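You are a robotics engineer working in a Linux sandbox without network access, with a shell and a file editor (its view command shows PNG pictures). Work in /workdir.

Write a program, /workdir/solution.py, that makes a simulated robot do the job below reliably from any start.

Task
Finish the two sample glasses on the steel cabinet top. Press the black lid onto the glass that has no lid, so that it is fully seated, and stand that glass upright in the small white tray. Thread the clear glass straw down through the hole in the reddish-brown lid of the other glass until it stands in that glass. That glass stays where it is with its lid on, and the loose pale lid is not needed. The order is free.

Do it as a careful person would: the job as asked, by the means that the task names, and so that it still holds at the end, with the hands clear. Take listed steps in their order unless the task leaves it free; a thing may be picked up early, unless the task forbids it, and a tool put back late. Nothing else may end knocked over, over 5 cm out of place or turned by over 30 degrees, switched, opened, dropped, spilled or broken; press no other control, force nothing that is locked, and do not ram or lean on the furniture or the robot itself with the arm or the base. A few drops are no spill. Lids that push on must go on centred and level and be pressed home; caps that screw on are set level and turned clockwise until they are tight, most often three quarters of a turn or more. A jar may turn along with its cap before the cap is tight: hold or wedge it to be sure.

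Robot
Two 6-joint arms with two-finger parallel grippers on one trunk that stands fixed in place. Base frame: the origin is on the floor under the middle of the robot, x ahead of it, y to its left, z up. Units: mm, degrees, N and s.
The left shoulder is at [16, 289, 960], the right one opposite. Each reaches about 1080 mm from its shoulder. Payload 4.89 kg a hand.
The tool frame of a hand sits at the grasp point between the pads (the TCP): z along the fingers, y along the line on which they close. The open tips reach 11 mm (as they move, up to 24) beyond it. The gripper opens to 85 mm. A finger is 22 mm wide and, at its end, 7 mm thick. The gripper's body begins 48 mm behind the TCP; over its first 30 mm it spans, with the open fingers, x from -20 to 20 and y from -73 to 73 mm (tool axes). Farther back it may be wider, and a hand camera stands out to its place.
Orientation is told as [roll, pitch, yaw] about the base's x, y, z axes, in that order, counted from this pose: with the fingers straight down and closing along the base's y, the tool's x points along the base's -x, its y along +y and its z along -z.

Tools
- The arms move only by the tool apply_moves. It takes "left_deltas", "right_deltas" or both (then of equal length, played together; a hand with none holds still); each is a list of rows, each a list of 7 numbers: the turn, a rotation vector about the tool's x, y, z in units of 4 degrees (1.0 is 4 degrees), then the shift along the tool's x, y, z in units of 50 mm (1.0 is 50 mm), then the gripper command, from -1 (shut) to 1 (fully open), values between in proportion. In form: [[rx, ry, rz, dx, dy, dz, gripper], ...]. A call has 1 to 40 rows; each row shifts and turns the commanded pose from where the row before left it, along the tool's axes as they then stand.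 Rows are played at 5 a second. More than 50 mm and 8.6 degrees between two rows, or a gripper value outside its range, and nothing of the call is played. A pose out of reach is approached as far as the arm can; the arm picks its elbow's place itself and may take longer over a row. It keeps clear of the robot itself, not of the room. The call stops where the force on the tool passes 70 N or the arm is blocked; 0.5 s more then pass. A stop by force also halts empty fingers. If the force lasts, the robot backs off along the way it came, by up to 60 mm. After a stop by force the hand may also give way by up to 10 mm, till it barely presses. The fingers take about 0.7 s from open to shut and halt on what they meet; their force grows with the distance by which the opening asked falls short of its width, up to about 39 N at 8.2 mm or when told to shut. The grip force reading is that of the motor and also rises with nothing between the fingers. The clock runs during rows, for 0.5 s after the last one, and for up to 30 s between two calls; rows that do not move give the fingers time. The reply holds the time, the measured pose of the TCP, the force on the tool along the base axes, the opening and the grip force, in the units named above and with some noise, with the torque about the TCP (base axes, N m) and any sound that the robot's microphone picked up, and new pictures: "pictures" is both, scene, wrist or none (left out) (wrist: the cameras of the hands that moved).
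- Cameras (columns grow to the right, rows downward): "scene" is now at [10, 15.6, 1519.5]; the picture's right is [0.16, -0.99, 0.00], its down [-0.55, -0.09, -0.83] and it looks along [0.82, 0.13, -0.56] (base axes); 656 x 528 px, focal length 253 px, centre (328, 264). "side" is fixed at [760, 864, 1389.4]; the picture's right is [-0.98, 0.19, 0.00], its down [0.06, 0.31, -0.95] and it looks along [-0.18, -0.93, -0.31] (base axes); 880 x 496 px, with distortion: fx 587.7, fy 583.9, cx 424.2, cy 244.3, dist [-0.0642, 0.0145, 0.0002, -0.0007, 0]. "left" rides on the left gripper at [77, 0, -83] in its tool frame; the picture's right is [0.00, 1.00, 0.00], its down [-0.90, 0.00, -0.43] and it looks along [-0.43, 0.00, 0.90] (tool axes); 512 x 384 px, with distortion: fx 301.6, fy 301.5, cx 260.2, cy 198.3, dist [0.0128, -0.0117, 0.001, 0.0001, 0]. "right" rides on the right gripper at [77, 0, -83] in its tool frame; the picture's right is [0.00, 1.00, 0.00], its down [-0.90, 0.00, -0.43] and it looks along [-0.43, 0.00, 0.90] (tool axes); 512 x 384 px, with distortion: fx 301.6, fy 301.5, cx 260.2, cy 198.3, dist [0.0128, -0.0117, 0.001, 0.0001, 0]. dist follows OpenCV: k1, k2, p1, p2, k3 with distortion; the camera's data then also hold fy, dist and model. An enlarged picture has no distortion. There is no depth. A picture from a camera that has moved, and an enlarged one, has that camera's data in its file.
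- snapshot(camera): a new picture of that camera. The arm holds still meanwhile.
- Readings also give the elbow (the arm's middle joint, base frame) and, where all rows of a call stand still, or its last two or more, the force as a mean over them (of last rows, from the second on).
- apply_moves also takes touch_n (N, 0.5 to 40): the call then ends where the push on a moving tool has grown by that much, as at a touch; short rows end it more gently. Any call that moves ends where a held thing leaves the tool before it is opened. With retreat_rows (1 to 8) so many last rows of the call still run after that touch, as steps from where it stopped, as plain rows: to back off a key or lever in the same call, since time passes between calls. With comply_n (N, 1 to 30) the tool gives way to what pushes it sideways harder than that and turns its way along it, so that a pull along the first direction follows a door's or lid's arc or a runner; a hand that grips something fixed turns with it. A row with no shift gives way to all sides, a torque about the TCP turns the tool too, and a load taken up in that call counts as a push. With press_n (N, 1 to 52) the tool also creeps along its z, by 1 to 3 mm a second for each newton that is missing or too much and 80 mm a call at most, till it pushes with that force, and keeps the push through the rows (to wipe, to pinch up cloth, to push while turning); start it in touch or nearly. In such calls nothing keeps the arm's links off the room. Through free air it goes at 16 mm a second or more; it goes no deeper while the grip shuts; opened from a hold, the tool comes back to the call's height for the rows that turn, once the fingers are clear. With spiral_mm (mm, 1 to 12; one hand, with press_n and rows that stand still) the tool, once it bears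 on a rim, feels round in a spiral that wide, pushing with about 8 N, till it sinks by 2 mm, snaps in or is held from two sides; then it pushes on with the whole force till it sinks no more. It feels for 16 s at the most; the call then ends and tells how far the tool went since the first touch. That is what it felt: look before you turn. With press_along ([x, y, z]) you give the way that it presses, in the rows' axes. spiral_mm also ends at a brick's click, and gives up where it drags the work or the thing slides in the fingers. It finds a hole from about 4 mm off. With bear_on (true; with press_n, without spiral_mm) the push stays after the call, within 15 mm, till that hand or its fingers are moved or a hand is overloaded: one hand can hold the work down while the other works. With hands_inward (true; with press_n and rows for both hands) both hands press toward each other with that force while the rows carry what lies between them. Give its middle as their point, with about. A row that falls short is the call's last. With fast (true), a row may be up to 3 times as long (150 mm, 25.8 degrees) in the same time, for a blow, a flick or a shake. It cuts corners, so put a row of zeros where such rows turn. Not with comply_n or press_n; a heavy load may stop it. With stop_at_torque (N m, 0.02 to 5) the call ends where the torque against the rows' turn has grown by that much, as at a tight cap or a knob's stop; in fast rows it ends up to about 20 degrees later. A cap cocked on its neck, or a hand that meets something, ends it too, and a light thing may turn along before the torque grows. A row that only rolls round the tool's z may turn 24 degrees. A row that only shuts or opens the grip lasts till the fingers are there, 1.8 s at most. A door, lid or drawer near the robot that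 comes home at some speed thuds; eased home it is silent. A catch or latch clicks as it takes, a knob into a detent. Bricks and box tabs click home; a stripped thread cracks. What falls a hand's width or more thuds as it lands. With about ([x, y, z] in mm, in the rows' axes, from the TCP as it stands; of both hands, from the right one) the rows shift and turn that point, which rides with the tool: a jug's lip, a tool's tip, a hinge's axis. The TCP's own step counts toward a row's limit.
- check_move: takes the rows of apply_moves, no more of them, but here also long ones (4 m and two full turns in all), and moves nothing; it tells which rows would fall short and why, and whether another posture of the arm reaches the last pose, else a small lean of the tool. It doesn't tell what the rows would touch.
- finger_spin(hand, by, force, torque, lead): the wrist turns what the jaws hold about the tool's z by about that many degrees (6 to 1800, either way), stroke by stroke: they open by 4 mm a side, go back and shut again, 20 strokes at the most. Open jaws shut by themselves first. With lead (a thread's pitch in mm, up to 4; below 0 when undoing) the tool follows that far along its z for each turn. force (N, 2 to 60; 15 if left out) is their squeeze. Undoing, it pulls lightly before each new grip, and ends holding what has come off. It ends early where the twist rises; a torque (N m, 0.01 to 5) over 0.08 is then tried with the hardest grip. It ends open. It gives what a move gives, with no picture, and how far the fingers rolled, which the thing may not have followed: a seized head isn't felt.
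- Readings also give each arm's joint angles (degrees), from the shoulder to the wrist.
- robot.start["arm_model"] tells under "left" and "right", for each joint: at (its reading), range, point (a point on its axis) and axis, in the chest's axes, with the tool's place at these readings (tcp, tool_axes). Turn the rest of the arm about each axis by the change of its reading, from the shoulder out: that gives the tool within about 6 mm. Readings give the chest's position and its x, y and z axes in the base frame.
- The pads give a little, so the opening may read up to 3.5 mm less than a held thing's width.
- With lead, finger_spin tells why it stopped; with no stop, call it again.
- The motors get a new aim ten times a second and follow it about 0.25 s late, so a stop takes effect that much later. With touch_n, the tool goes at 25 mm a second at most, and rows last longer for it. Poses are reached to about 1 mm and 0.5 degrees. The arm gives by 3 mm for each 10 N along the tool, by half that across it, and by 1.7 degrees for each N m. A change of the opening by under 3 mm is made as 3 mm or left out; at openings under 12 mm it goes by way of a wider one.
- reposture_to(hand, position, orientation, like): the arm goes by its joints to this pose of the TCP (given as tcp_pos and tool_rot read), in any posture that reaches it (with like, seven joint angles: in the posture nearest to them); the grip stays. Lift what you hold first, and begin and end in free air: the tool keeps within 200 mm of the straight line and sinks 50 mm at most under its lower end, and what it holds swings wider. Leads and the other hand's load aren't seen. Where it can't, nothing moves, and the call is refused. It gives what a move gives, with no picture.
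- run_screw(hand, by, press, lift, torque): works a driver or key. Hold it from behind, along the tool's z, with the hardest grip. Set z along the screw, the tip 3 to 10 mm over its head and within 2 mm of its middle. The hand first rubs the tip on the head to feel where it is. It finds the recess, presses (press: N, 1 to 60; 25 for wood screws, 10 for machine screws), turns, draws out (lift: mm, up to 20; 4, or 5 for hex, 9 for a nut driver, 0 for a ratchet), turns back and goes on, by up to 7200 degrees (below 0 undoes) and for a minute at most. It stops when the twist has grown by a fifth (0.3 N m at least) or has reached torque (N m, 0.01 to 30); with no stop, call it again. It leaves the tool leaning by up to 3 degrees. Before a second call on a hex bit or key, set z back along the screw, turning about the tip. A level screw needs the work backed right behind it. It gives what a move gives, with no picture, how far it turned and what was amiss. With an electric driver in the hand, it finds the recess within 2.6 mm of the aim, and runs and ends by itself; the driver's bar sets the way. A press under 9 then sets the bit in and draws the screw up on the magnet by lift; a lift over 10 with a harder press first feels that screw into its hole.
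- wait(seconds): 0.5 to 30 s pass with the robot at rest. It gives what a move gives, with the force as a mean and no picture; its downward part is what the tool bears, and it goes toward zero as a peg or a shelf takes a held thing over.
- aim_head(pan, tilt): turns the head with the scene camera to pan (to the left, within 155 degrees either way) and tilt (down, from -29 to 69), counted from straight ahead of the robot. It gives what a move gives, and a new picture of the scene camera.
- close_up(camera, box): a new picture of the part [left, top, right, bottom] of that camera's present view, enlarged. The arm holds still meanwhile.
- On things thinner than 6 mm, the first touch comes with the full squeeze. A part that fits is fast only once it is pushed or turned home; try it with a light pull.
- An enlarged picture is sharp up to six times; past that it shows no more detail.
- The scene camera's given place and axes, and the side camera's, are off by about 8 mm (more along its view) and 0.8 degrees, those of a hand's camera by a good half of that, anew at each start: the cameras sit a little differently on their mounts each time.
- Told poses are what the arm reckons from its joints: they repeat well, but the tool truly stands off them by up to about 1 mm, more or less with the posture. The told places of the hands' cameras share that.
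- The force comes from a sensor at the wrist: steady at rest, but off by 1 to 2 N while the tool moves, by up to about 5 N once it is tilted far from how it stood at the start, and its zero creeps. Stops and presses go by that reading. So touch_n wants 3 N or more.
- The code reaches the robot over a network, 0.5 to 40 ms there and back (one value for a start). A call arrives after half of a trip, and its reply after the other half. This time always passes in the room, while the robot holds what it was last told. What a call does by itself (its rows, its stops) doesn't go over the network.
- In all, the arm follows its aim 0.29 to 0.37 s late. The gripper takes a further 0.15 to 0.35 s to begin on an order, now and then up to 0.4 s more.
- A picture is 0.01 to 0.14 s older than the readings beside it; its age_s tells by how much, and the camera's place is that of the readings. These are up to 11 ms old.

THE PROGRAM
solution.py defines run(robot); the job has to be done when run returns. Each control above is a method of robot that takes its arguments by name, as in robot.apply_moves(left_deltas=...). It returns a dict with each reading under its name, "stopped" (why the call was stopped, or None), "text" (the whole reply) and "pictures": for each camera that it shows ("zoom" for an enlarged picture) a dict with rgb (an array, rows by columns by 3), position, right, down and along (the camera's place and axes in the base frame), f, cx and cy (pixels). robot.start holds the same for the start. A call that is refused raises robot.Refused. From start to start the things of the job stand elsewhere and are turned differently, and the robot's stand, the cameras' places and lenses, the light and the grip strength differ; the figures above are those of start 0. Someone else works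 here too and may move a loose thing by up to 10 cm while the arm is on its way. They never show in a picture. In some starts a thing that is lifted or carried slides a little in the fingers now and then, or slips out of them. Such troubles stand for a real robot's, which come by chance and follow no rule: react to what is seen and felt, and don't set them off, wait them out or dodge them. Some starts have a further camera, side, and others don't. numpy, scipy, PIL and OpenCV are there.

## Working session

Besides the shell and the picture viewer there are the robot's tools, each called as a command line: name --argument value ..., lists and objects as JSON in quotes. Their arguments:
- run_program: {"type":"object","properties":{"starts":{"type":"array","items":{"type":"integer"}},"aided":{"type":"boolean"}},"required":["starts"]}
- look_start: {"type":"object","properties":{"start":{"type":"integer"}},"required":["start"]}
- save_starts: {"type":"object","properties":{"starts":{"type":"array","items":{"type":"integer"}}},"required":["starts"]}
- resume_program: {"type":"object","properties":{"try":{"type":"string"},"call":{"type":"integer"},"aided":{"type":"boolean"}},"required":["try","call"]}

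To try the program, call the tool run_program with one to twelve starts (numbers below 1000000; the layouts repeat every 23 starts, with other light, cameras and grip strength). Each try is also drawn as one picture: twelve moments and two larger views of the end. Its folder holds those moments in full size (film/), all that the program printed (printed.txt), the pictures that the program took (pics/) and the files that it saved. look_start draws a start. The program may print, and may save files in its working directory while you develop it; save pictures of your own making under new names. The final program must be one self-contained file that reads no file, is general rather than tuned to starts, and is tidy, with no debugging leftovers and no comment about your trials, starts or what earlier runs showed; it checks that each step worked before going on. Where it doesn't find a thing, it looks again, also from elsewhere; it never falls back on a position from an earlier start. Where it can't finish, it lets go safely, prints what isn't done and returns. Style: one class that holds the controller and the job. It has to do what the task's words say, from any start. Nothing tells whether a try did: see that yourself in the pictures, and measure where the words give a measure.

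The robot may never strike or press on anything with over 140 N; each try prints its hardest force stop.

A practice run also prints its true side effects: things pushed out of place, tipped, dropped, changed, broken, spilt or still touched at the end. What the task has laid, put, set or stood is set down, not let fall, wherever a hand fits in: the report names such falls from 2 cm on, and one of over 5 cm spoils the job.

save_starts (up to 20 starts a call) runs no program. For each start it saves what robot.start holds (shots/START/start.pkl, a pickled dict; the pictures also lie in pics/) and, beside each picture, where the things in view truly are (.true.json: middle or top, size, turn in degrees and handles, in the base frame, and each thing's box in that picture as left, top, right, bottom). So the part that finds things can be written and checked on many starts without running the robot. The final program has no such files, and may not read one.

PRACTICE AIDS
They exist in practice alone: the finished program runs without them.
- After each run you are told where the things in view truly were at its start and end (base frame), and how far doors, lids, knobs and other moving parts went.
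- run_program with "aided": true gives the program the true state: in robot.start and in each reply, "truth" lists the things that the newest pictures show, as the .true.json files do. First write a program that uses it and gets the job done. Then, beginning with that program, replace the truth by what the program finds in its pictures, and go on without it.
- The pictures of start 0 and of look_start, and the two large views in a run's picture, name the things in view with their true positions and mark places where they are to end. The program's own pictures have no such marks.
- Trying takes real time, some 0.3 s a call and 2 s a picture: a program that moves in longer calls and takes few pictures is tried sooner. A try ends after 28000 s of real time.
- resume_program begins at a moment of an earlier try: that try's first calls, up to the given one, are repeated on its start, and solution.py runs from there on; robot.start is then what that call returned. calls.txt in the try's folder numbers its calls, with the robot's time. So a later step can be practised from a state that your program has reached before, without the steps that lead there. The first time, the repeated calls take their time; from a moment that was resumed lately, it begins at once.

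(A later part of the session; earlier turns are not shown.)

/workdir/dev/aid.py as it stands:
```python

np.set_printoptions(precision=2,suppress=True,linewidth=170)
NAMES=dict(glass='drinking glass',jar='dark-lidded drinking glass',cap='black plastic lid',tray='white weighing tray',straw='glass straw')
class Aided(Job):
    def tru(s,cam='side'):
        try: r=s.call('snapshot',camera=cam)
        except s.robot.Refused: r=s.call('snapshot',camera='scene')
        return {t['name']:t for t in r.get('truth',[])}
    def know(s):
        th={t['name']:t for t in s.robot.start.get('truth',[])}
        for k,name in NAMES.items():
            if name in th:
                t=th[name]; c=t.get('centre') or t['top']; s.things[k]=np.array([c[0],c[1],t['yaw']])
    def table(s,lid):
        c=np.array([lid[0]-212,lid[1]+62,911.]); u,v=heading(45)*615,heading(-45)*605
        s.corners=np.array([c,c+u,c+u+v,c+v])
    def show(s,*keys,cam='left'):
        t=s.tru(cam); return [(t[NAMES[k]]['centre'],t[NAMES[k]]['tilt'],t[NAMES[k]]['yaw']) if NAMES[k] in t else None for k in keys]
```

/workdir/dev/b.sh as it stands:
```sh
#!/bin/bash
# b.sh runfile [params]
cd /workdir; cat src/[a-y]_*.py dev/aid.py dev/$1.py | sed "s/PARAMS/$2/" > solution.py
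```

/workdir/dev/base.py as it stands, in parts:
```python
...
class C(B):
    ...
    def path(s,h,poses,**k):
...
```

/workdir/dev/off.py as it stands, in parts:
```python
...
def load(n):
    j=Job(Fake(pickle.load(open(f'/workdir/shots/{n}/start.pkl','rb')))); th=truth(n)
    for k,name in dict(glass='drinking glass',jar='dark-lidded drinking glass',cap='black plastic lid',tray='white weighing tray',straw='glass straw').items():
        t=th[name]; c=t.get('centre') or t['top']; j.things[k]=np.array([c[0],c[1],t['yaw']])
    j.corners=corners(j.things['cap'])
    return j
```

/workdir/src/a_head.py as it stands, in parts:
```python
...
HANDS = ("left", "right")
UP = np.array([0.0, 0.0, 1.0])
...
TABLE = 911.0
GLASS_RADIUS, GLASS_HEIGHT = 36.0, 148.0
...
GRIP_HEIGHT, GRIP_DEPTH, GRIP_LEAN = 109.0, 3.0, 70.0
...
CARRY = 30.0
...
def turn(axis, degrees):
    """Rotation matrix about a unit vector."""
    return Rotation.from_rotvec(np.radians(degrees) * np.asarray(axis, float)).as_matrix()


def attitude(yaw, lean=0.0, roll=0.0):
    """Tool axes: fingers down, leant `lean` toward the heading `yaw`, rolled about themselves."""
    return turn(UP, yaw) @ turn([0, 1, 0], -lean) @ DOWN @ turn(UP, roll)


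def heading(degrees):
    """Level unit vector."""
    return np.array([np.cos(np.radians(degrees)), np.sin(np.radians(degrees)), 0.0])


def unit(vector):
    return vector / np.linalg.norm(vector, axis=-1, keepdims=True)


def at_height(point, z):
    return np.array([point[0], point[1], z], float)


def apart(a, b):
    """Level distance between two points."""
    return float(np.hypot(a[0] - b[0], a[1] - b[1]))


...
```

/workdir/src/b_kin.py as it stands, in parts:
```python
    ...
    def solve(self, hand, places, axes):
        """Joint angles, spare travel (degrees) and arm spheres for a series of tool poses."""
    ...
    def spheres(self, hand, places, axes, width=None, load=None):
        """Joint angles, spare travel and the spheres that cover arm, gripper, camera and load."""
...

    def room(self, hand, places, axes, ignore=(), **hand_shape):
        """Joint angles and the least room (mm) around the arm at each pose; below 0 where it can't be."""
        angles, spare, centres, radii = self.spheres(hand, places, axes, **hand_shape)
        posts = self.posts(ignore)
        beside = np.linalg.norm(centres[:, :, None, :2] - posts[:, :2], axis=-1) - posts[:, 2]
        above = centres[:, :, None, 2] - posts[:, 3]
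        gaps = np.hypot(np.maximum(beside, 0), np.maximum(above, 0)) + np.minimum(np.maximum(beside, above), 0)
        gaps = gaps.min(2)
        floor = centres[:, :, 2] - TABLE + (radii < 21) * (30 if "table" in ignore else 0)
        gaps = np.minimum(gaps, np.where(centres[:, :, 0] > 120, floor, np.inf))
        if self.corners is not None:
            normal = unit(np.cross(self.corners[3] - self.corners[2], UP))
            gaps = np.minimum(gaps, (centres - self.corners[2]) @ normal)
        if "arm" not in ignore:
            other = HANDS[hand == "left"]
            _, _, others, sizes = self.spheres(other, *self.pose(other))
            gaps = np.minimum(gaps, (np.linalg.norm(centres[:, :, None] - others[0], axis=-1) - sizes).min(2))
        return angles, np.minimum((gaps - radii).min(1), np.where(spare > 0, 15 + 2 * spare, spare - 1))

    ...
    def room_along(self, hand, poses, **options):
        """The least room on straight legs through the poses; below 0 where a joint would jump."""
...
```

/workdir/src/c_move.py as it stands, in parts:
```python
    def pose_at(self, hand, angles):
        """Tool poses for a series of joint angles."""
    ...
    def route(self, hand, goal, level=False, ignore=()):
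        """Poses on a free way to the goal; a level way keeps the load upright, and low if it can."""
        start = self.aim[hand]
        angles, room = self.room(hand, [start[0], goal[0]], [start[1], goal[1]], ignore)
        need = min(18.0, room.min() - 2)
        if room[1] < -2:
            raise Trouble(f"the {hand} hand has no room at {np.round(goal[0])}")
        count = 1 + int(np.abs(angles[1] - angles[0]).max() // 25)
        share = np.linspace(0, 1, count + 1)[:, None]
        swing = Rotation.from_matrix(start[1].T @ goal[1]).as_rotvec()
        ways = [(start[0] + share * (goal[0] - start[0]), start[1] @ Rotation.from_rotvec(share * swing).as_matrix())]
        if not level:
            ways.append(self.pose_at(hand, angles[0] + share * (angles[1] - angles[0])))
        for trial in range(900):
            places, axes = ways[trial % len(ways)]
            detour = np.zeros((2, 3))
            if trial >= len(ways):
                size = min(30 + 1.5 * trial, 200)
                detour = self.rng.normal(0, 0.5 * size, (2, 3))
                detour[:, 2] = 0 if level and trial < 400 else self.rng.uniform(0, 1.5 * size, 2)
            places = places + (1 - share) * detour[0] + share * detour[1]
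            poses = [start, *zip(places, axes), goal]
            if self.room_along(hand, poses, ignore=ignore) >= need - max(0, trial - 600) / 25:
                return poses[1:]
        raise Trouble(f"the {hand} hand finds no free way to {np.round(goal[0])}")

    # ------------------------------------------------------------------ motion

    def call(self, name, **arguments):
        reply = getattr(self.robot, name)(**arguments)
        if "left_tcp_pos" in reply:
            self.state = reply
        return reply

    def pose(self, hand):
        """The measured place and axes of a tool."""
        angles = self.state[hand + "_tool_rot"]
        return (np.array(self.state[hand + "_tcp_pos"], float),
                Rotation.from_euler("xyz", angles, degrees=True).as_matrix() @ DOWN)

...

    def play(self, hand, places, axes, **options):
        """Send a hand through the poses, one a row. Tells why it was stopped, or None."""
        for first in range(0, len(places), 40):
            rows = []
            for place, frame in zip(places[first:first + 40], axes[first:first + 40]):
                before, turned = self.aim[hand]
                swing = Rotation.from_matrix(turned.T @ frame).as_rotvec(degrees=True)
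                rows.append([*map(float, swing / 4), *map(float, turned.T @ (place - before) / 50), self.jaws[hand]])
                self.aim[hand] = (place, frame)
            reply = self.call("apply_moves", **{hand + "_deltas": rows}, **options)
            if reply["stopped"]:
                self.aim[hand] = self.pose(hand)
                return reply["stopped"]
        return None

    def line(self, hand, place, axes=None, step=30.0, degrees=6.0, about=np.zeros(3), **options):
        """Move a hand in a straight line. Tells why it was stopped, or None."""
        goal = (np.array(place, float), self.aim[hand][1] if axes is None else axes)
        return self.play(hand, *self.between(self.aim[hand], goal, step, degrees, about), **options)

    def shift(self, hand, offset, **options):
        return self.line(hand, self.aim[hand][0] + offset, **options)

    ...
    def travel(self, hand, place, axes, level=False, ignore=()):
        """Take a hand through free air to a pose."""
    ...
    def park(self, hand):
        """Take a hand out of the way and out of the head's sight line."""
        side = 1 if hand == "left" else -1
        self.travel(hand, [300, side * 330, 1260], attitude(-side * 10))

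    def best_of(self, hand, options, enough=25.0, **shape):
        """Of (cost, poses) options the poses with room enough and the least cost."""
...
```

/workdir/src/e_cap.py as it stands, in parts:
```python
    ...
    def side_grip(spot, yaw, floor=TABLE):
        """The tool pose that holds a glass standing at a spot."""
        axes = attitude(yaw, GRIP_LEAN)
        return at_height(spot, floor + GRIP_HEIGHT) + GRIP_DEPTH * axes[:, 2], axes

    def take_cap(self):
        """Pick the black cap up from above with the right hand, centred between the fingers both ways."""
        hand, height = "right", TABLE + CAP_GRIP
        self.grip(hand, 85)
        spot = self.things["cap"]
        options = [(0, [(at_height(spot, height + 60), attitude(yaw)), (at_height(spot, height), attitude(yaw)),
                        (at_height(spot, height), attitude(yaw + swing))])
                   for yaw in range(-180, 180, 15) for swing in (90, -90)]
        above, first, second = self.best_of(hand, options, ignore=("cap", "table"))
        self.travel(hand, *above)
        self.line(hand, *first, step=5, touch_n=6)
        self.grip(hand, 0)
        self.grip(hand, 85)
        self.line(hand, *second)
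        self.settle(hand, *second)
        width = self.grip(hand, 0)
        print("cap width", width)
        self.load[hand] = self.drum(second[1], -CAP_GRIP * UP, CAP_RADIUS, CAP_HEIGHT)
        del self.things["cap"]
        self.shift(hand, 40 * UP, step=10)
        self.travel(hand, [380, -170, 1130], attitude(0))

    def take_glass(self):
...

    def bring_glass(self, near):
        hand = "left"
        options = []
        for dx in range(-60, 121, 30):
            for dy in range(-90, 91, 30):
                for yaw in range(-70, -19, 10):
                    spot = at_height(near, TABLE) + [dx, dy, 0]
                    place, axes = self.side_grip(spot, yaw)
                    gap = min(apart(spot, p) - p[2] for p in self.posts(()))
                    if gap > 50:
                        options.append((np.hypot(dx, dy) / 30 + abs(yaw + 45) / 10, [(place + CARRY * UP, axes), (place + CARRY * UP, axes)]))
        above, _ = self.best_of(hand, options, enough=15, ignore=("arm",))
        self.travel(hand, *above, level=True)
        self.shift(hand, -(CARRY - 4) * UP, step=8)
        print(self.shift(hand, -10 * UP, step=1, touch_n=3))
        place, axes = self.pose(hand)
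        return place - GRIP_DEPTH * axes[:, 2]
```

View /workdir/runs/092_start0/film.png

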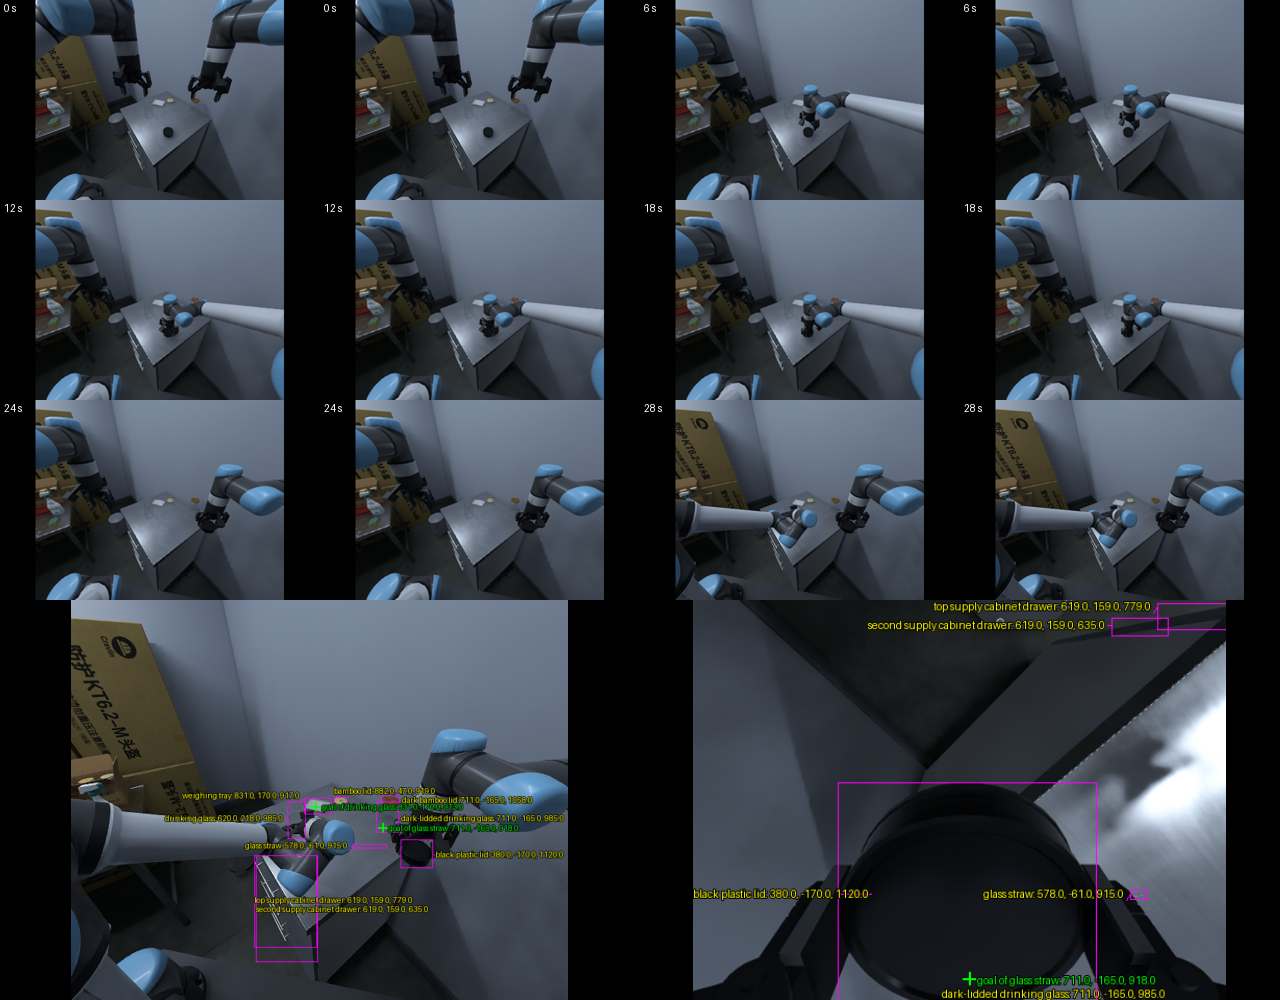

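```bash
cd /workdir; cat runs/092_start0/calls.txt; ls runs/092_start0 runs/092_start0/film
```

```text
1 1.9 s apply_moves
2 3.0 s apply_moves
3 6.2 s apply_moves
4 9.2 s apply_moves
5 10.8 s apply_moves
6 12.3 s apply_moves
7 15.9 s apply_moves
8 16.7 s apply_moves
9 18.3 s apply_moves
10 19.7 s apply_moves
11 23.5 s apply_moves
12 24.7 s apply_moves
13 27.8 s apply_moves
runs/092_start0:
calls.txt
film
film.png
pics
printed.txt
solution.py

runs/092_start0/film:
00_0s.png
01_0s.png
02_6s.png
03_6s.png
04_12s.png
05_12s.png
06_18s.png
07_18s.png
08_24s.png
09_24s.png
10_28s.png
11_28s.png
```

```bash
cd /workdir; cat > dev/r2.py <<'E'
def run(robot):
    j=Aided(robot); j.things=dict(glass=np.array([620,218,0.]),jar=np.array([711,-165,0.])); j.table([460,35])
    h='left'
    try: j.take_glass()
    except Trouble as e: print(e)
    print(j.state['text'])
    print(j.solve(h,*j.pose(h))[0])
    for yaw in range(-135,91,15):
        p,R=j.side_grip(j.things['glass'],yaw); p=p-95*heading(yaw)
        p0,R0=j.pose(h)
        rv=Rotation.from_matrix(R0.T@R).as_rotvec(degrees=True)
        r=robot.check_move(left_deltas=[[*map(float,rv/4),*map(float,R0.T@(p-p0)/50),1.]])
        print(yaw,j.solve(h,p,R)[0],r['text'][:300])
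E
dev/b.sh r2
```

```text
(no output)
```

resume_program --try "runs/092_start0" --call 11

```text
start 0: the program ran to its end; ended at 28 s after 18 calls; force stops 0; side effects: black lid is still touched; picture: runs/093_start0/film.png
truly, at the start (base frame, mm): drinking glass middle [620.0, 218.0, 985.0], turned 93.0 degrees; white weighing tray top [831.0, 170.0, 913.0], turned -104.0 degrees; glass straw middle [578.0, -61.0, 915.0], turned 103.0 degrees; dark-lidded drinking glass middle [711.0, -165.0, 985.0], turned -178.0 degrees; black plastic lid middle [460.0, 35.0, 927.0], turned -45.0 degrees; dark bamboo lid middle [711.0, -165.0, 1058.0], turned -178.0 degrees
truly, at the end (base frame, mm): drinking glass middle [620.0, 218.0, 985.0], turned 93.0 degrees; white weighing tray top [831.0, 170.0, 913.0], turned -104.0 degrees; glass straw middle [578.0, -61.0, 915.0], turned 103.0 degrees; dark-lidded drinking glass middle [711.0, -165.0, 985.0], turned -178.0 degrees; black plastic lid middle [380.0, -170.0, 1120.0], turned -105.0 degrees; top supply cabinet drawer middle [619.0, 159.0, 779.0], slid to 0.0 (shut 0.0, open 475.0); dark bamboo lid middle [711.0, -165.0, 1058.0], turned -178.0 degrees; weighing tray middle [831.0, 170.0, 917.0], turned -104.0 degrees; bamboo lid middle [882.0, 47.0, 919.0], turned -45.0 degrees; second supply cabinet drawer middle [619.0, 159.0, 635.0], slid to 0.0 (shut 0.0, open 475.0)
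truly, parts that move: top supply cabinet drawer slides from 0 (shut) to 475 (open) mm: 0 at the start, 0 to 0 on the way, 0 at the end; second supply cabinet drawer slides from 0 (shut) to 475 (open) mm: 0 at the start, 0 to 0 on the way, 0 at the end
t_tcp_pos: [380.2, -169.7, 1131.0]
right_tool_rot: [-0.3, 0.1, -0.2]
right_wrist_force: [0.0, 0.5, -0.6]
right_wrist_torque: [-0.1, 0.0, 0.01]
right_grip_width: 74.8
right_grip_force: 37.8
right_joint angles: [18.9, -14.6, 0.0, 104.3, 89.5, 90.3, 19.1]
right_elbow: [-43.0, -448.1, 1371.1]
left joints allow a turn about the tool's z of: [0.0, 0.0]
chest position: [-0.0, -0.1, 960.1]
chest axes: [[1.0, -0.0001, 0.0], [0.0001, 1.0, 0.0], [0.0, 0.0, 1.0]]
head pan, tilt: [9.2, 34.0]
[[ 35.23   7.32 120.52 151.14 146.08  56.89]]
-135 [[ -11.56   53.88   38.65   26.09   58.82 -167.27]] every row is in reach
-120 [[ -16.61   41.9    60.67   39.18   49.79 -162.08]] every row is in reach
-105 [[ -21.3    30.91   79.68   52.18   40.77 -155.03]] every row is in reach
-90 [[ -25.41   19.86   97.78   67.95   31.92 -144.24]] every row is in reach
-75 [[ -28.51    8.78  116.15   92.23   23.98 -125.09]] every row is in reach
-60 [[-29.81   1.95 134.51 136.99  20.   -89.44]] every row is in reach
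-45 [[-27.7    5.75 145.78 190.77  26.21 -47.68]] every row is in reach
-30 [[-19.44   8.62 150.37 219.76  44.45 -21.78]] every row is in reach
-15 [[ -3.42  10.52 150.06 229.59  72.73  -6.5 ]] every row is in reach
0 [[ 14.76  14.13 144.16 227.67 103.86   5.15]] every row is in reach
15 [[ 27.89  18.64 134.84 217.06 129.76  17.63]] every row is in reach
30 [[ 34.98  22.08 124.74 196.11 148.38  36.23]] left hand would fall short: row 1 (row 1: the arm would meet the robot's body; short by 47.0 mm and 14.0 degrees; another posture of the arm reaches the last pose)
45 [[ 37.73  22.37 114.11 155.65 158.77  69.55]] left hand would fall short: row 1 (row 1: the arm would meet the robot's body; short by 62.0 mm and 14.0 degrees; no clear posture reaches the last pose from here; it does with the tool turned by [-4.0, -4.0, -14.0] degrees about the base axes)
60 [[ 37.7   25.51  96.44 101.74 158.63 111.57]] left hand would fall short: row 1 (row 1: the arm would meet the robot's body; short by 83.0 mm and 26.0 degrees; another posture of the arm reaches the last pose)
75 [[ 35.88  35.45  74.64  65.69 151.4  138.12]] left hand would fall short: row 1 (row 1: the arm would meet the robot's body; short by 104.0 mm and 40.0 degrees; another posture of the arm reaches the last pose)
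90 [[ 32.88  47.07  52.44  43.35 142.11 152.11]] left hand would fall short: row 1 (row 1: the arm would meet the robot's body; short by 125.0 mm and 54.0 degrees; another posture of the arm reaches the last pose)
```

```bash
cd /workdir; d=$(ls -d runs/*|tail -1); cat $d/printed.txt
```

```text
the left hand did not get through: None
clock: 27.8
left_tcp_pos: [514.2, 180.9, 1056.8]
left_tool_rot: [9.4, -58.7, 28.9]
left_wrist_force: [-2.0, 0.7, 1.5]
left_wrist_torque: [-0.17, 0.03, -0.23]
left_grip_width: 85.2
left_grip_force: 0.1
left_joint angles: [35.2, 7.3, 0.0, 120.5, 151.2, 146.1, 56.9]
left_elbow: [99.8, 382.8, 1382.0]
left hand out of reach, approached as far as the arm can: row 12 (row 12: the arm would meet the robot's body; short by 30.0 mm and 7.0 degrees)
right_tcp_pos: [380.2, -169.7, 1131.0]
right_tool_rot: [-0.3, 0.1, -0.2]
right_wrist_force: [0.0, 0.5, -0.6]
right_wrist_torque: [-0.1, 0.0, 0.01]
right_grip_width: 74.8
right_grip_force: 37.8
right_joint angles: [18.9, -14.6, 0.0, 104.3, 89.5, 90.3, 19.1]
right_elbow: [-43.0, -448.1, 1371.1]
left joints allow a turn about the tool's z of: [0.0, 0.0]
chest position: [-0.0, -0.1, 960.1]
chest axes: [[1.0, -0.0001, 0.0], [0.0001, 1.0, 0.0], [0.0, 0.0, 1.0]]
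head pan, tilt: [9.2, 34.0]
[[ 35.23   7.32 120.52 151.14 146.08  56.89]]
-135 [[ -11.56   53.88   38.65   26.09   58.82 -167.27]] every row is in reach
-120 [[ -16.61   41.9    60.67   39.18   49.79 -162.08]] every row is in reach
-105 [[ -21.3    30.91   79.68   52.18   40.77 -155.03]] every row is in reach
-90 [[ -25.41   19.86   97.78   67.95   31.92 -144.24]] every row is in reach
-75 [[ -28.51    8.78  116.15   92.23   23.98 -125.09]] every row is in reach
-60 [[-29.81   1.95 134.51 136.99  20.   -89.44]] every row is in reach
-45 [[-27.7    5.75 145.78 190.77  26.21 -47.68]] every row is in reach
-30 [[-19.44   8.62 150.37 219.76  44.45 -21.78]] every row is in reach
-15 [[ -3.42  10.52 150.06 229.59  72.73  -6.5 ]] every row is in reach
0 [[ 14.76  14.13 144.16 227.67 103.86   5.15]] every row is in reach
15 [[ 27.89  18.64 134.84 217.06 129.76  17.63]] every row is in reach
30 [[ 34.98  22.08 124.74 196.11 148.38  36.23]] left hand would fall short: row 1 (row 1: the arm would meet the robot's body; short by 47.0 mm and 14.0 degrees; another posture of the arm reaches the last pose)
45 [[ 37.73  22.37 114.11 155.65 158.77  69.55]] left hand would fall short: row 1 (row 1: the arm would meet the robot's body; short by 62.0 mm and 14.0 degrees; no clear posture reaches the last pose from here; it does with the tool turned by [-4.0, -4.0, -14.0] degrees about the base axes)
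60 [[ 37.7   25.51  96.44 101.74 158.63 111.57]] left hand would fall short: row 1 (row 1: the arm would meet the robot's body; short by 83.0 mm and 26.0 degrees; another posture of the arm reaches the last pose)
75 [[ 35.88  35.45  74.64  65.69 151.4  138.12]] left hand would fall short: row 1 (row 1: the arm would meet the robot's body; short by 104.0 mm and 40.0 degrees; another posture of the arm reaches the last pose)
90 [[ 32.88  47.07  52.44  43.35 142.11 152.11]] left hand would fall short: row 1 (row 1: the arm would meet the robot's body; short by 125.0 mm and 54.0 degrees; another posture of the arm reaches the last pose)
```

```bash
cd /workdir; cat > /tmp/t2.py <<'E'
import sys; sys.path.insert(0,'/workdir/dev')
from off import *
j=load(0)
for q in ([35.2,7.3,120.5,151.2,146.1,56.9],[ 27.89,18.64,134.84,217.06,129.76,17.63],[ 34.98,22.08,124.74,196.11,148.38,36.23],[-19.44,8.62,150.37,219.76,44.45,-21.78],[-3.42,10.52,150.06,229.59,72.73,-6.5 ],[-29.81,1.95,134.51,136.99,20.,-89.44]):
    P,A=j.pose_at('left',np.array([q])); a,sp,c,r=j.spheres('left',P,A,85); c=c[0]
    D=np.linalg.norm(c[:14,None]-c[None,21:],axis=-1)-r[:14,None]-r[None,21:]
    print(q,D.min().round(),np.unravel_index(D.argmin(),D.shape),D[:,5:].min().round(),np.unravel_index(D[:,5:].argmin(),D[:,5:].shape))
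E
python /tmp/t2.py
```

```text
[35.2, 7.3, 120.5, 151.2, 146.1, 56.9] 27.0 (np.int64(13), np.int64(14)) 27.0 (np.int64(13), np.int64(9))
[27.89, 18.64, 134.84, 217.06, 129.76, 17.63] 45.0 (np.int64(13), np.int64(3)) 59.0 (np.int64(13), np.int64(9))
[34.98, 22.08, 124.74, 196.11, 148.38, 36.23] 26.0 (np.int64(13), np.int64(14)) 26.0 (np.int64(13), np.int64(9))
[-19.44, 8.62, 150.37, 219.76, 44.45, -21.78] 39.0 (np.int64(12), np.int64(0)) 161.0 (np.int64(13), np.int64(3))
[-3.42, 10.52, 150.06, 229.59, 72.73, -6.5] 40.0 (np.int64(11), np.int64(0)) 134.0 (np.int64(13), np.int64(3))
[-29.81, 1.95, 134.51, 136.99, 20.0, -89.44] 53.0 (np.int64(13), np.int64(0)) 189.0 (np.int64(13), np.int64(1))
```

```bash
cd /workdir && python - <<'E'
s=open('src/b_kin.py').read()
s=s.replace('''        if "arm" not in ignore:
            other = HANDS[hand == "left"]
            _, _, others, sizes = self.spheres(other, *self.pose(other))
            gaps = np.minimum(gaps, (np.linalg.norm(centres[:, :, None] - others[0], axis=-1) - sizes).min(2))
''','''        own = np.linalg.norm(centres[:, 26:, None] - centres[:, None, :14], axis=-1) - radii[:14]
        gaps[:, 26:] = np.minimum(gaps[:, 26:], own.min(2) - 28)
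        if "arm" not in ignore:
            other = HANDS[hand == "left"]
            _, _, others, sizes = self.spheres(other, *self.pose(other))
            near = np.linalg.norm(centres[:, :, None] - others[0], axis=-1) - sizes - 15 * (sizes > 25)
            gaps = np.minimum(gaps, near.min(2))
''')
s=s.replace('''    def room(self, hand''','''    def inside(self, point):
        """How far a point lies inside the cabinet's top."""
        inward = unit(np.cross(np.roll(self.corners, -1, 0) - self.corners, UP))
        return ((at_height(point, TABLE) - self.corners) * inward).sum(1).min()

    def room(self, hand''')
open('src/b_kin.py','w').write(s)
s=open('src/c_move.py').read()
s=s.replace('''            if self.room_along(hand, poses, ignore=ignore) >= need - max(0, trial - 600) / 25:
                return poses[1:]
''','''            if self.room_along(hand, poses, ignore=ignore) >= need - max(0, trial - 600) / 25:
                rows = self.rows(hand, *zip(*poses[1:]))
                if "fall short" not in self.call("check_move", **{hand + "_deltas": rows})["text"]:
                    return poses[1:]
                refusals += 1
                if refusals > 12:
                    break
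''').replace('''        for trial in range(900):''','''        refusals = 0
        for trial in range(900):''')
a=s.index("    def play("); b=s.index("    def line(")
s=s[:a]+'''    def rows(self, hand, places, axes):
        """The rows that lead from the commanded pose through the given ones."""
        rows, (before, turned) = [], self.aim[hand]
        for place, frame in zip(places, axes):
            swing = Rotation.from_matrix(turned.T @ frame).as_rotvec(degrees=True)
            rows.append([*map(float, swing / 4), *map(float, turned.T @ (place - before) / 50), self.jaws[hand]])
            before, turned = place, frame
        return rows

    def play(self, hand, places, axes, **options):
        """Send a hand through the poses, one a row. Tells why it was stopped, or None."""
        for first in range(0, len(places), 40):
            part = places[first:first + 40], axes[first:first + 40]
            reply = self.call("apply_moves", **{hand + "_deltas": self.rows(hand, *part)}, **options)
            stopped = reply["stopped"] or ("out of reach" if "out of reach" in reply["text"] else None)
            self.aim[hand] = self.pose(hand) if stopped else (part[0][-1], part[1][-1])
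            if stopped:
                return stopped
        return None

'''+s[b:]
open('src/c_move.py','w').write(s)
s=open('src/e_cap.py').read()
a=s.index("    def bring_glass(")
s=s[:a]+'''    def work_spot(self):
        """A free spot for the held glass where both hands have room, and the left hand's heading there."""
        posts, options = self.posts(()), []
        tall = posts[posts[:, 3] > TABLE + 25]
        here = self.pose("left")[0]
        for x in range(380, 700, 20):
            for y in range(-120, 300, 20):
                spot = np.array([x, y, TABLE])
                gap = min(np.min(np.linalg.norm(posts[:, :2] - spot[:2], axis=1) - posts[:, 2]) - GLASS_RADIUS,
                          np.min(np.linalg.norm(tall[:, :2] - spot[:2], axis=1) - tall[:, 2]) - 95,
                          self.inside(spot) - 70)
                if gap > 10 and apart(spot, self.base) < 790:
                    options.append((apart(spot, here) / 60 + apart(spot, [480, 60]) / 40 - min(gap, 40) / 5, spot))
        ways = []
        for cost, spot in sorted(options, key=lambda option: option[0])[:12]:
            for yaw in range(-90, 1, 15):
                place, axes = self.side_grip(spot, yaw)
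                ways.append((cost + abs(yaw + 40) / 15, [(place + CARRY * UP, axes), (place + 12 * UP, axes)]))
        return self.best_of("left", ways, enough=12, ignore=("arm",))[0]

    def bring_glass(self):
        hand = "left"
        self.travel(hand, *self.work_spot(), level=True)
        self.shift(hand, -(CARRY - 5) * UP, step=8)
        print(self.shift(hand, -12 * UP, step=1, touch_n=3))
        place, axes = self.pose(hand)
        return place - GRIP_DEPTH * axes[:, 2]

'''
s=s.replace('''        self.travel(hand, [380, -170, 1130], attitude(0))
''','')
open('src/e_cap.py','w').write(s)
E
cat > dev/r1.py <<'E'
def run(robot):
    j=Aided(robot); j.know(); j.table(j.things['cap'])
    j.park('right'); j.take_glass(); c=j.bring_glass()
    print(c,j.pose('left'),j.show('glass','cap'))
    j.take_cap()
    j.travel('right',at_height(c,1059+27+35),attitude(0))
    print(c,j.pose('right'),j.show('glass','cap',cam='right'))
E
dev/b.sh r1
```

```text
(no output)
```

run_program --starts '[0,8,18,20]' --aided true

```text
start 0: the program ran to its end; ended at 46 s after 29 calls; force stops 0; side effects: glass is still touched; black lid is still touched; picture: runs/094_start0/film.png
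truly, at the start (base frame, mm): drinking glass middle [620.0, 218.0, 985.0], turned 93.0 degrees; white weighing tray top [831.0, 170.0, 913.0], turned -104.0 degrees; glass straw middle [578.0, -61.0, 915.0], turned 103.0 degrees; dark-lidded drinking glass middle [711.0, -165.0, 985.0], turned -178.0 degrees; black plastic lid middle [460.0, 35.0, 927.0], turned -45.0 degrees; dark bamboo lid middle [711.0, -165.0, 1058.0], turned -178.0 degrees
truly, at the end (base frame, mm): drinking glass middle [579.0, 161.0, 986.0], turned 83.0 degrees; white weighing tray top [831.0, 170.0, 913.0], turned -104.0 degrees; glass straw middle [578.0, -61.0, 915.0], turned 103.0 degrees; dark-lidded drinking glass middle [711.0, -165.0, 985.0], turned -178.0 degrees; black plastic lid middle [582.0, 160.0, 1110.0], turned -150.0 degrees; top supply cabinet drawer middle [619.0, 159.0, 779.0], slid to 0.0 (shut 0.0, open 475.0); weighing tray middle [831.0, 170.0, 917.0], turned -104.0 degrees; bamboo lid middle [882.0, 47.0, 919.0], turned -45.0 degrees; dark bamboo lid middle [711.0, -165.0, 1058.0], turned -178.0 degrees; second supply cabinet drawer middle [619.0, 159.0, 635.0], slid to 0.0 (shut 0.0, open 475.0)
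truly, parts that move: top supply cabinet drawer slides from 0 (shut) to 475 (open) mm: 0 at the start, 0 to 0 on the way, 0 at the end; second supply cabinet drawer slides from 0 (shut) to 475 (open) mm: 0 at the start, 0 to 0 on the way, 0 at the end
glass width 67.2
stopped in row 2 (left hand): the force on the tool changed by as much as was asked; the commanded pose now lies on the row's line, as far along as the tool got
[ 578.71  160.29 1026.44] (array([ 580.7,  158.3, 1025.4]), array([[-0.25,  0.71,  0.66],
       [ 0.25,  0.71, -0.66],
       [-0.94,  0.  , -0.35]])) [([578.0, 160.0, 986.0], 2, 83.0), ([460.0, 35.0, 927.0], 0, -45.0)]
cap width 74.8
[ 578.71  160.29 1026.44] (array([ 580. ,  160.2, 1120.3]), array([[-1.,  0., -0.],
       [ 0.,  1., -0.],
       [ 0., -0., -1.]])) [([579.0, 161.0, 986.0], 2, 83.0), ([582.0, 160.0, 1110.0], 0, -150.0)]

start 8: the program ran to its end; ended at 51 s after 29 calls; force stops 0; side effects: glass is still touched; black lid is still touched; picture: runs/094_start8/film.png
truly, at the start (base frame, mm): drinking glass middle [447.0, 127.0, 985.0], turned 84.0 degrees; white weighing tray top [595.0, 222.0, 913.0], turned 132.0 degrees; glass straw middle [682.0, -226.0, 915.0], turned -3.0 degrees; dark-lidded drinking glass middle [600.0, 50.0, 985.0], turned 148.0 degrees; dark bamboo lid middle [600.0, 50.0, 1058.0], turned 148.0 degrees; black plastic lid middle [460.0, -35.0, 927.0], turned -45.0 degrees
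truly, at the end (base frame, mm): drinking glass middle [460.0, 121.0, 985.0], turned 130.0 degrees; white weighing tray top [595.0, 222.0, 913.0], turned 132.0 degrees; glass straw middle [682.0, -226.0, 915.0], turned -3.0 degrees; dark-lidded drinking glass middle [600.0, 50.0, 985.0], turned 148.0 degrees; black plastic lid middle [459.0, 121.0, 1109.0], turned -150.0 degrees; dark bamboo lid middle [600.0, 50.0, 1058.0], turned 148.0 degrees; weighing tray middle [595.0, 222.0, 917.0], turned 132.0 degrees; top supply cabinet drawer middle [618.0, 89.0, 779.0], slid to 0.0 (shut 0.0, open 475.0); second supply cabinet drawer middle [618.0, 89.0, 635.0], slid to 0.0 (shut 0.0, open 475.0)
truly, parts that move: top supply cabinet drawer slides from 0 (shut) to 475 (open) mm: 0 at the start, 0 to 0 on the way, 0 at the end; second supply cabinet drawer slides from 0 (shut) to 475 (open) mm: 0 at the start, 0 to 0 on the way, 0 at the end
glass width 68.1
stopped in row 8 (left hand): the force on the tool changed by as much as was asked; the commanded pose now lies on the row's line, as far along as the tool got
[ 459.71  120.3  1019.42] (array([ 461.7,  118.3, 1018.4]), array([[-0.24,  0.71,  0.66],
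       [ 0.24,  0.71, -0.67],
       [-0.94, -0.  , -0.34]])) [([460.0, 121.0, 985.0], 0, 130.0), ([460.0, -35.0, 927.0], 0, -45.0)]
cap width 74.7
[ 459.71  120.3  1019.42] (array([ 458.5,  120.9, 1121.1]), array([[-1.  , -0.01,  0.  ],
       [-0.01,  1.  ,  0.  ],
       [-0.  ,  0.  , -1.  ]])) [([460.0, 121.0, 985.0], 0, 130.0), ([459.0, 121.0, 1109.0], 0, -150.0)]

start 18: the program ran to its end; ended at 50 s after 29 calls; force stops 0; side effects: glass is still touched; black lid is still touched; picture: runs/094_start18/film.png
truly, at the start (base frame, mm): drinking glass middle [339.0, 8.0, 985.0], turned -115.0 degrees; white weighing tray top [793.0, 247.0, 913.0], turned 84.0 degrees; glass straw middle [559.0, -189.0, 915.0], turned -29.0 degrees; dark-lidded drinking glass middle [747.0, -135.0, 985.0], turned 172.0 degrees; black plastic lid middle [460.0, -35.0, 927.0], turned -45.0 degrees; dark bamboo lid middle [747.0, -135.0, 1058.0], turned 172.0 degrees
truly, at the end (base frame, mm): drinking glass middle [541.0, 120.0, 985.0], turned -74.0 degrees; white weighing tray top [793.0, 247.0, 913.0], turned 84.0 degrees; glass straw middle [559.0, -189.0, 915.0], turned -29.0 degrees; dark-lidded drinking glass middle [747.0, -135.0, 985.0], turned 172.0 degrees; black plastic lid middle [540.0, 119.0, 1111.0], turned -150.0 degrees; top supply cabinet drawer middle [618.0, 89.0, 779.0], slid to 0.0 (shut 0.0, open 475.0); weighing tray middle [793.0, 247.0, 917.0], turned 84.0 degrees; dark bamboo lid middle [747.0, -135.0, 1058.0], turned 172.0 degrees; bamboo lid middle [859.0, -46.0, 919.0], turned -45.0 degrees; second supply cabinet drawer middle [618.0, 89.0, 635.0], slid to 0.0 (shut 0.0, open 475.0)
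truly, parts that move: top supply cabinet drawer slides from 0 (shut) to 475 (open) mm: 0 at the start, 0 to 0 on the way, 0 at the end; second supply cabinet drawer slides from 0 (shut) to 475 (open) mm: 0 at the start, 0 to 0 on the way, 0 at the end
glass width 68.0
stopped in row 7 (left hand): the force on the tool changed by as much as was asked; the commanded pose now lies on the row's line, as far along as the tool got
[ 540.81  120.   1020.32] (array([ 542.8,  118. , 1019.3]), array([[-0.24,  0.71,  0.66],
       [ 0.24,  0.7 , -0.67],
       [-0.94,  0.  , -0.34]])) [([541.0, 120.0, 985.0], 0, -74.0), ([460.0, -35.0, 927.0], 0, -45.0)]
cap width 74.8
[ 540.81  120.   1020.32] (array([ 540.8,  119.8, 1122.2]), array([[-1.  , -0.01, -0.  ],
       [-0.01,  1.  ,  0.01],
       [ 0.  ,  0.01, -1.  ]])) [([541.0, 120.0, 985.0], 0, -74.0), ([540.0, 119.0, 1111.0], 1, -150.0)]

start 20: the program ran to its end; ended at 47 s after 27 calls; force stops 0; side effects: glass is still touched; black lid is still touched; picture: runs/094_start20/film.png
truly, at the start (base frame, mm): drinking glass middle [718.0, -87.0, 985.0], turned -121.0 degrees; white weighing tray top [800.0, 150.0, 913.0], turned -4.0 degrees; glass straw middle [535.0, -220.0, 915.0], turned 148.0 degrees; dark-lidded drinking glass middle [785.0, -152.0, 985.0], turned -46.0 degrees; black plastic lid middle [424.0, 0.0, 927.0], turned -45.0 degrees
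truly, at the end (base frame, mm): drinking glass middle [600.0, 0.0, 985.0], turned -96.0 degrees; white weighing tray top [800.0, 150.0, 913.0], turned -4.0 degrees; glass straw middle [535.0, -220.0, 915.0], turned 148.0 degrees; dark-lidded drinking glass middle [785.0, -152.0, 985.0], turned -46.0 degrees; black plastic lid middle [599.0, 0.0, 1110.0], turned -150.0 degrees; dark bamboo lid middle [785.0, -152.0, 1058.0], turned -46.0 degrees; bamboo lid middle [845.0, 11.0, 919.0], turned -45.0 degrees; weighing tray middle [800.0, 150.0, 917.0], turned -4.0 degrees; top supply cabinet drawer middle [583.0, 124.0, 779.0], slid to 0.0 (shut 0.0, open 475.0); second supply cabinet drawer middle [583.0, 124.0, 635.0], slid to 0.0 (shut 0.0, open 475.0)
truly, parts that move: top supply cabinet drawer slides from 0 (shut) to 475 (open) mm: 0 at the start, 0 to 0 on the way, 0 at the end; second supply cabinet drawer slides from 0 (shut) to 475 (open) mm: 0 at the start, 0 to 0 on the way, 0 at the end
glass width 68.0
stopped in row 7 (left hand): the force on the tool changed by as much as was asked; the commanded pose now lies on the row's line, as far along as the tool got
[ 600.01    0.4  1020.42] (array([ 602. ,   -1.6, 1019.4]), array([[-0.24,  0.71,  0.66],
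       [ 0.24,  0.7 , -0.67],
       [-0.94, -0.  , -0.34]])) [([600.0, 0.0, 985.0], 1, -96.0), ([424.0, 0.0, 927.0], 0, -45.0)]
cap width 74.8
[ 600.01    0.4  1020.42] (array([ 600.7,   -0. , 1120.8]), array([[-1., -0., -0.],
       [-0.,  1., -0.],
       [ 0., -0., -1.]])) [([600.0, 0.0, 985.0], 1, -96.0), ([599.0, 0.0, 1110.0], 0, -150.0)]
```

```bash
cd /workdir && cat >> dev/aid.py <<'E'
    def lidsetup(s):
        s.jaws={'left':-1.,'right':-1.}
        g,l=s.show('glass','cap',cam='right'); s.c=np.array([g[0][0],g[0][1],0.]); s.a=np.array([0,0,27.]); s.z0=1059.
        p,R=s.pose('right'); s.c[:2]-=np.array(l[0][:2])-(p+R@[0,0,11])[:2]
    def P(s,yaw,z,off,al,**k):
        R=attitude(yaw)@turn([1,0,0],al); low=turn(UP,yaw)@[0,1,0]
        return s.line('right',s.c+[0,0,s.z0+z]+off*low-R@s.a,R,about=s.a,**k)
    def zp(s): p,R=s.pose('right'); return (p+R@s.a)[2]-s.z0
    def rep(s,tag=''):
        g,l=s.show('glass','cap',cam='right'); F=s.state['right_wrist_force']; T=s.state['right_wrist_torque']; R=s.pose('right')[1]
        f=R.T@F
        return '%s%.1f/%d,%d F%.0f(%.0f,%.0f) T%.1f g%d r%d'%(tag,s.zp(),l[0][2]-1075,l[1],F[2],f[0],f[1],T[2],g[2],l[2]-g[2])
E
cat > dev/l1.py <<'E'
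def run(robot):
    AL,F0,AMP,PRE,W,N=PARAMS
    j=Aided(robot); j.lidsetup(); Y=0
    print(attitude(0)@turn([1,0,0],AL)@[0,1,0])
    j.P(Y,7,-2.5,AL); j.P(Y,-9,-2.5,AL,step=0.5,touch_n=3); z=j.zp()-1.5
    j.P(Y,z,-2.5,AL); j.P(Y,z,PRE,AL,step=0.5); out=[j.rep()]
    for k in range(N):
        for y in ((-AMP/2,-AMP) if k%2==0 else (-AMP/2,0)):
            z+=0.8*(j.state['right_wrist_force'][2]+1-F0)/2.2
            j.P(Y+y,z,PRE,AL,degrees=W); out.append(j.rep())
        if j.zp()<-4.5: break
    print(*out,sep=' | '); out=[]
    j.P(Y+y,z,0,0,degrees=1)
    for k in range(12):
        z-=3; st=j.P(Y+y,z,0,0,step=1.5); out.append(j.rep())
        if j.state['right_wrist_force'][2]>24 or st: break
    print(*out,sep=' | ')
E
dev/b.sh l1 "2,6,30,2,1.5,6"
```

```text
(no output)
```

resume_program --try "runs/094_start8" --call 29 --aided true

```text
start 8: the program ran to its end; ended at 98 s after 41 calls; force stops 0; side effects: glass is still touched; black lid is still touched; black lid does not stay where it was left; picture: runs/095_start8/film.png
truly, at the start (base frame, mm): drinking glass middle [447.0, 127.0, 985.0], turned 84.0 degrees; white weighing tray top [595.0, 222.0, 913.0], turned 132.0 degrees; glass straw middle [682.0, -226.0, 915.0], turned -3.0 degrees; dark-lidded drinking glass middle [600.0, 50.0, 985.0], turned 148.0 degrees; dark bamboo lid middle [600.0, 50.0, 1058.0], turned 148.0 degrees; black plastic lid middle [460.0, -35.0, 927.0], turned -45.0 degrees
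truly, at the end (base frame, mm): drinking glass middle [456.0, 124.0, 985.0], turned 136.0 degrees; white weighing tray top [595.0, 222.0, 913.0], turned 132.0 degrees; glass straw middle [682.0, -226.0, 915.0], turned -3.0 degrees; dark-lidded drinking glass middle [600.0, 50.0, 985.0], turned 148.0 degrees; black plastic lid middle [455.0, 124.0, 1073.0], turned -146.0 degrees; dark bamboo lid middle [600.0, 50.0, 1058.0], turned 148.0 degrees; weighing tray middle [595.0, 222.0, 917.0], turned 132.0 degrees; top supply cabinet drawer middle [618.0, 89.0, 779.0], slid to 0.0 (shut 0.0, open 475.0); second supply cabinet drawer middle [618.0, 89.0, 635.0], slid to 0.0 (shut 0.0, open 475.0)
truly, parts that move: top supply cabinet drawer slides from 0 (shut) to 475 (open) mm: 0 at the start, 0 to 0 on the way, 0 at the end; second supply cabinet drawer slides from 0 (shut) to 475 (open) mm: 0 at the start, 0 to 0 on the way, 0 at the end
[ 0.    1.   -0.03]
0.7/0,2 F4(-0,-5) T0.0 g130 r-280 | 0.2/0,2 F4(-0,-4) T0.8 g127 r-288 | 0.5/0,2 F4(1,-2) T0.9 g121 r-292 | 0.3/0,2 F3(-2,0) T-0.4 g130 r-288 | 0.1/0,2 F4(-3,4) T-1.3 g140 r-286 | 0.1/0,2 F3(-3,-1) T0.9 g132 r-289 | -0.9/-1,2 F4(-1,0) T1.2 g126 r-293 | -0.6/0,2 F5(-0,2) T-1.0 g135 r-291 | -1.0/0,2 F2(-4,4) T-1.6 g139 r-289 | -1.3/0,2 F6(-2,-2) T1.0 g132 r-289 | -1.8/0,2 F4(-3,-2) T1.2 g126 r-292 | -1.7/0,2 F5(-3,1) T-0.9 g135 r-291 | -2.0/0,1 F3(-4,4) T-1.5 g138 r-287
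-1.7/0,1 F10(-3,7) T-0.9 g138 r-286 | -2.0/0,1 F14(-4,6) T-0.6 g137 r-284 | -2.5/-1,1 F19(-3,6) T-0.5 g137 r-284 | -3.4/-1,1 F24(-5,7) T-0.3 g137 r-284 | -5.3/-2,1 F28(-4,7) T-0.2 g136 r-282
```

```bash
cd /workdir && cat > dev/l2.py <<'E'
def run(robot):
    AL,PRE,Y,DZ,A1=PARAMS
    j=Aided(robot); j.lidsetup()
    j.P(Y,7,-2.5,AL); j.P(Y,-9,-2.5,AL,step=0.5,touch_n=3); z=j.zp()-1.5
    j.P(Y,z,-2.5,AL); out=[]
    for k,pre in enumerate(np.linspace(0,PRE,5)):
        z-=DZ; j.P(Y,z,pre,AL,step=0.5); out.append(j.rep())
    print(*out,sep=' | '); out=[]
    for al in np.linspace(AL,A1,5)[1:]:
        j.P(Y,z,PRE,al,degrees=0.5); out.append(j.rep())
    print(*out,sep=' | '); out=[]
    for k in range(12):
        z-=3; st=j.P(Y,z,PRE,A1,step=1.5); out.append(j.rep())
        if j.state['right_wrist_force'][2]>45 or st: break
    print(*out,sep=' | ')
E
dev/b.sh l2 "3,9,-45,0.8,-2"
```

```text
(no output)
```

resume_program --try "runs/094_start8" --call 29 --aided true

```text
start 8: the program ran to its end; ended at 82 s after 42 calls; force stops 0; side effects: glass is still touched; black lid is still touched; picture: runs/096_start8/film.png
truly, at the start (base frame, mm): drinking glass middle [447.0, 127.0, 985.0], turned 84.0 degrees; white weighing tray top [595.0, 222.0, 913.0], turned 132.0 degrees; glass straw middle [682.0, -226.0, 915.0], turned -3.0 degrees; dark-lidded drinking glass middle [600.0, 50.0, 985.0], turned 148.0 degrees; dark bamboo lid middle [600.0, 50.0, 1058.0], turned 148.0 degrees; black plastic lid middle [460.0, -35.0, 927.0], turned -45.0 degrees
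truly, at the end (base frame, mm): drinking glass middle [460.0, 121.0, 985.0], turned 130.0 degrees; white weighing tray top [595.0, 222.0, 913.0], turned 132.0 degrees; glass straw middle [682.0, -226.0, 915.0], turned -3.0 degrees; dark-lidded drinking glass middle [600.0, 50.0, 985.0], turned 148.0 degrees; black plastic lid middle [466.0, 126.0, 1075.0], turned 165.0 degrees; dark bamboo lid middle [600.0, 50.0, 1058.0], turned 148.0 degrees; weighing tray middle [595.0, 222.0, 917.0], turned 132.0 degrees; top supply cabinet drawer middle [618.0, 89.0, 779.0], slid to 0.0 (shut 0.0, open 475.0); second supply cabinet drawer middle [618.0, 89.0, 635.0], slid to 0.0 (shut 0.0, open 475.0)
truly, parts that move: top supply cabinet drawer slides from 0 (shut) to 475 (open) mm: 0 at the start, 0 to 0 on the way, 0 at the end; second supply cabinet drawer slides from 0 (shut) to 475 (open) mm: 0 at the start, 0 to 0 on the way, 0 at the end
1.1/1,3 F6(-2,-2) T-0.1 g130 r35 | 0.8/0,3 F7(1,-4) T-0.1 g130 r35 | 0.8/0,4 F7(0,-9) T0.0 g130 r35 | 1.0/1,4 F10(-0,-12) T-0.0 g130 r35 | 0.9/1,4 F13(-0,-17) T0.1 g130 r35
0.8/1,3 F11(-1,-17) T0.1 g130 r35 | 1.0/1,2 F12(0,-16) T-0.1 g130 r35 | 1.0/1,1 F13(-0,-15) T-0.1 g130 r35 | 0.9/1,2 F9(0,-3) T-0.0 g130 r35
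0.9/1,2 F15(0,-3) T0.0 g130 r35 | 0.9/1,2 F22(0,-4) T0.1 g130 r35 | 0.7/1,2 F27(-2,-2) T0.0 g130 r35 | -2.7/1,2 F28(-1,-2) T0.1 g130 r35 | -6.3/1,2 F26(-1,-1) T-0.0 g130 r35 | -8.4/1,2 F28(0,1) T0.0 g130 r35 | -10.3/1,2 F29(0,1) T-0.1 g130 r35 | -10.5/1,2 F36(1,2) T-0.1 g130 r35 | -10.9/1,1 F42(1,2) T0.1 g130 r35 | -11.6/0,1 F45(1,2) T-0.0 g130 r35
```

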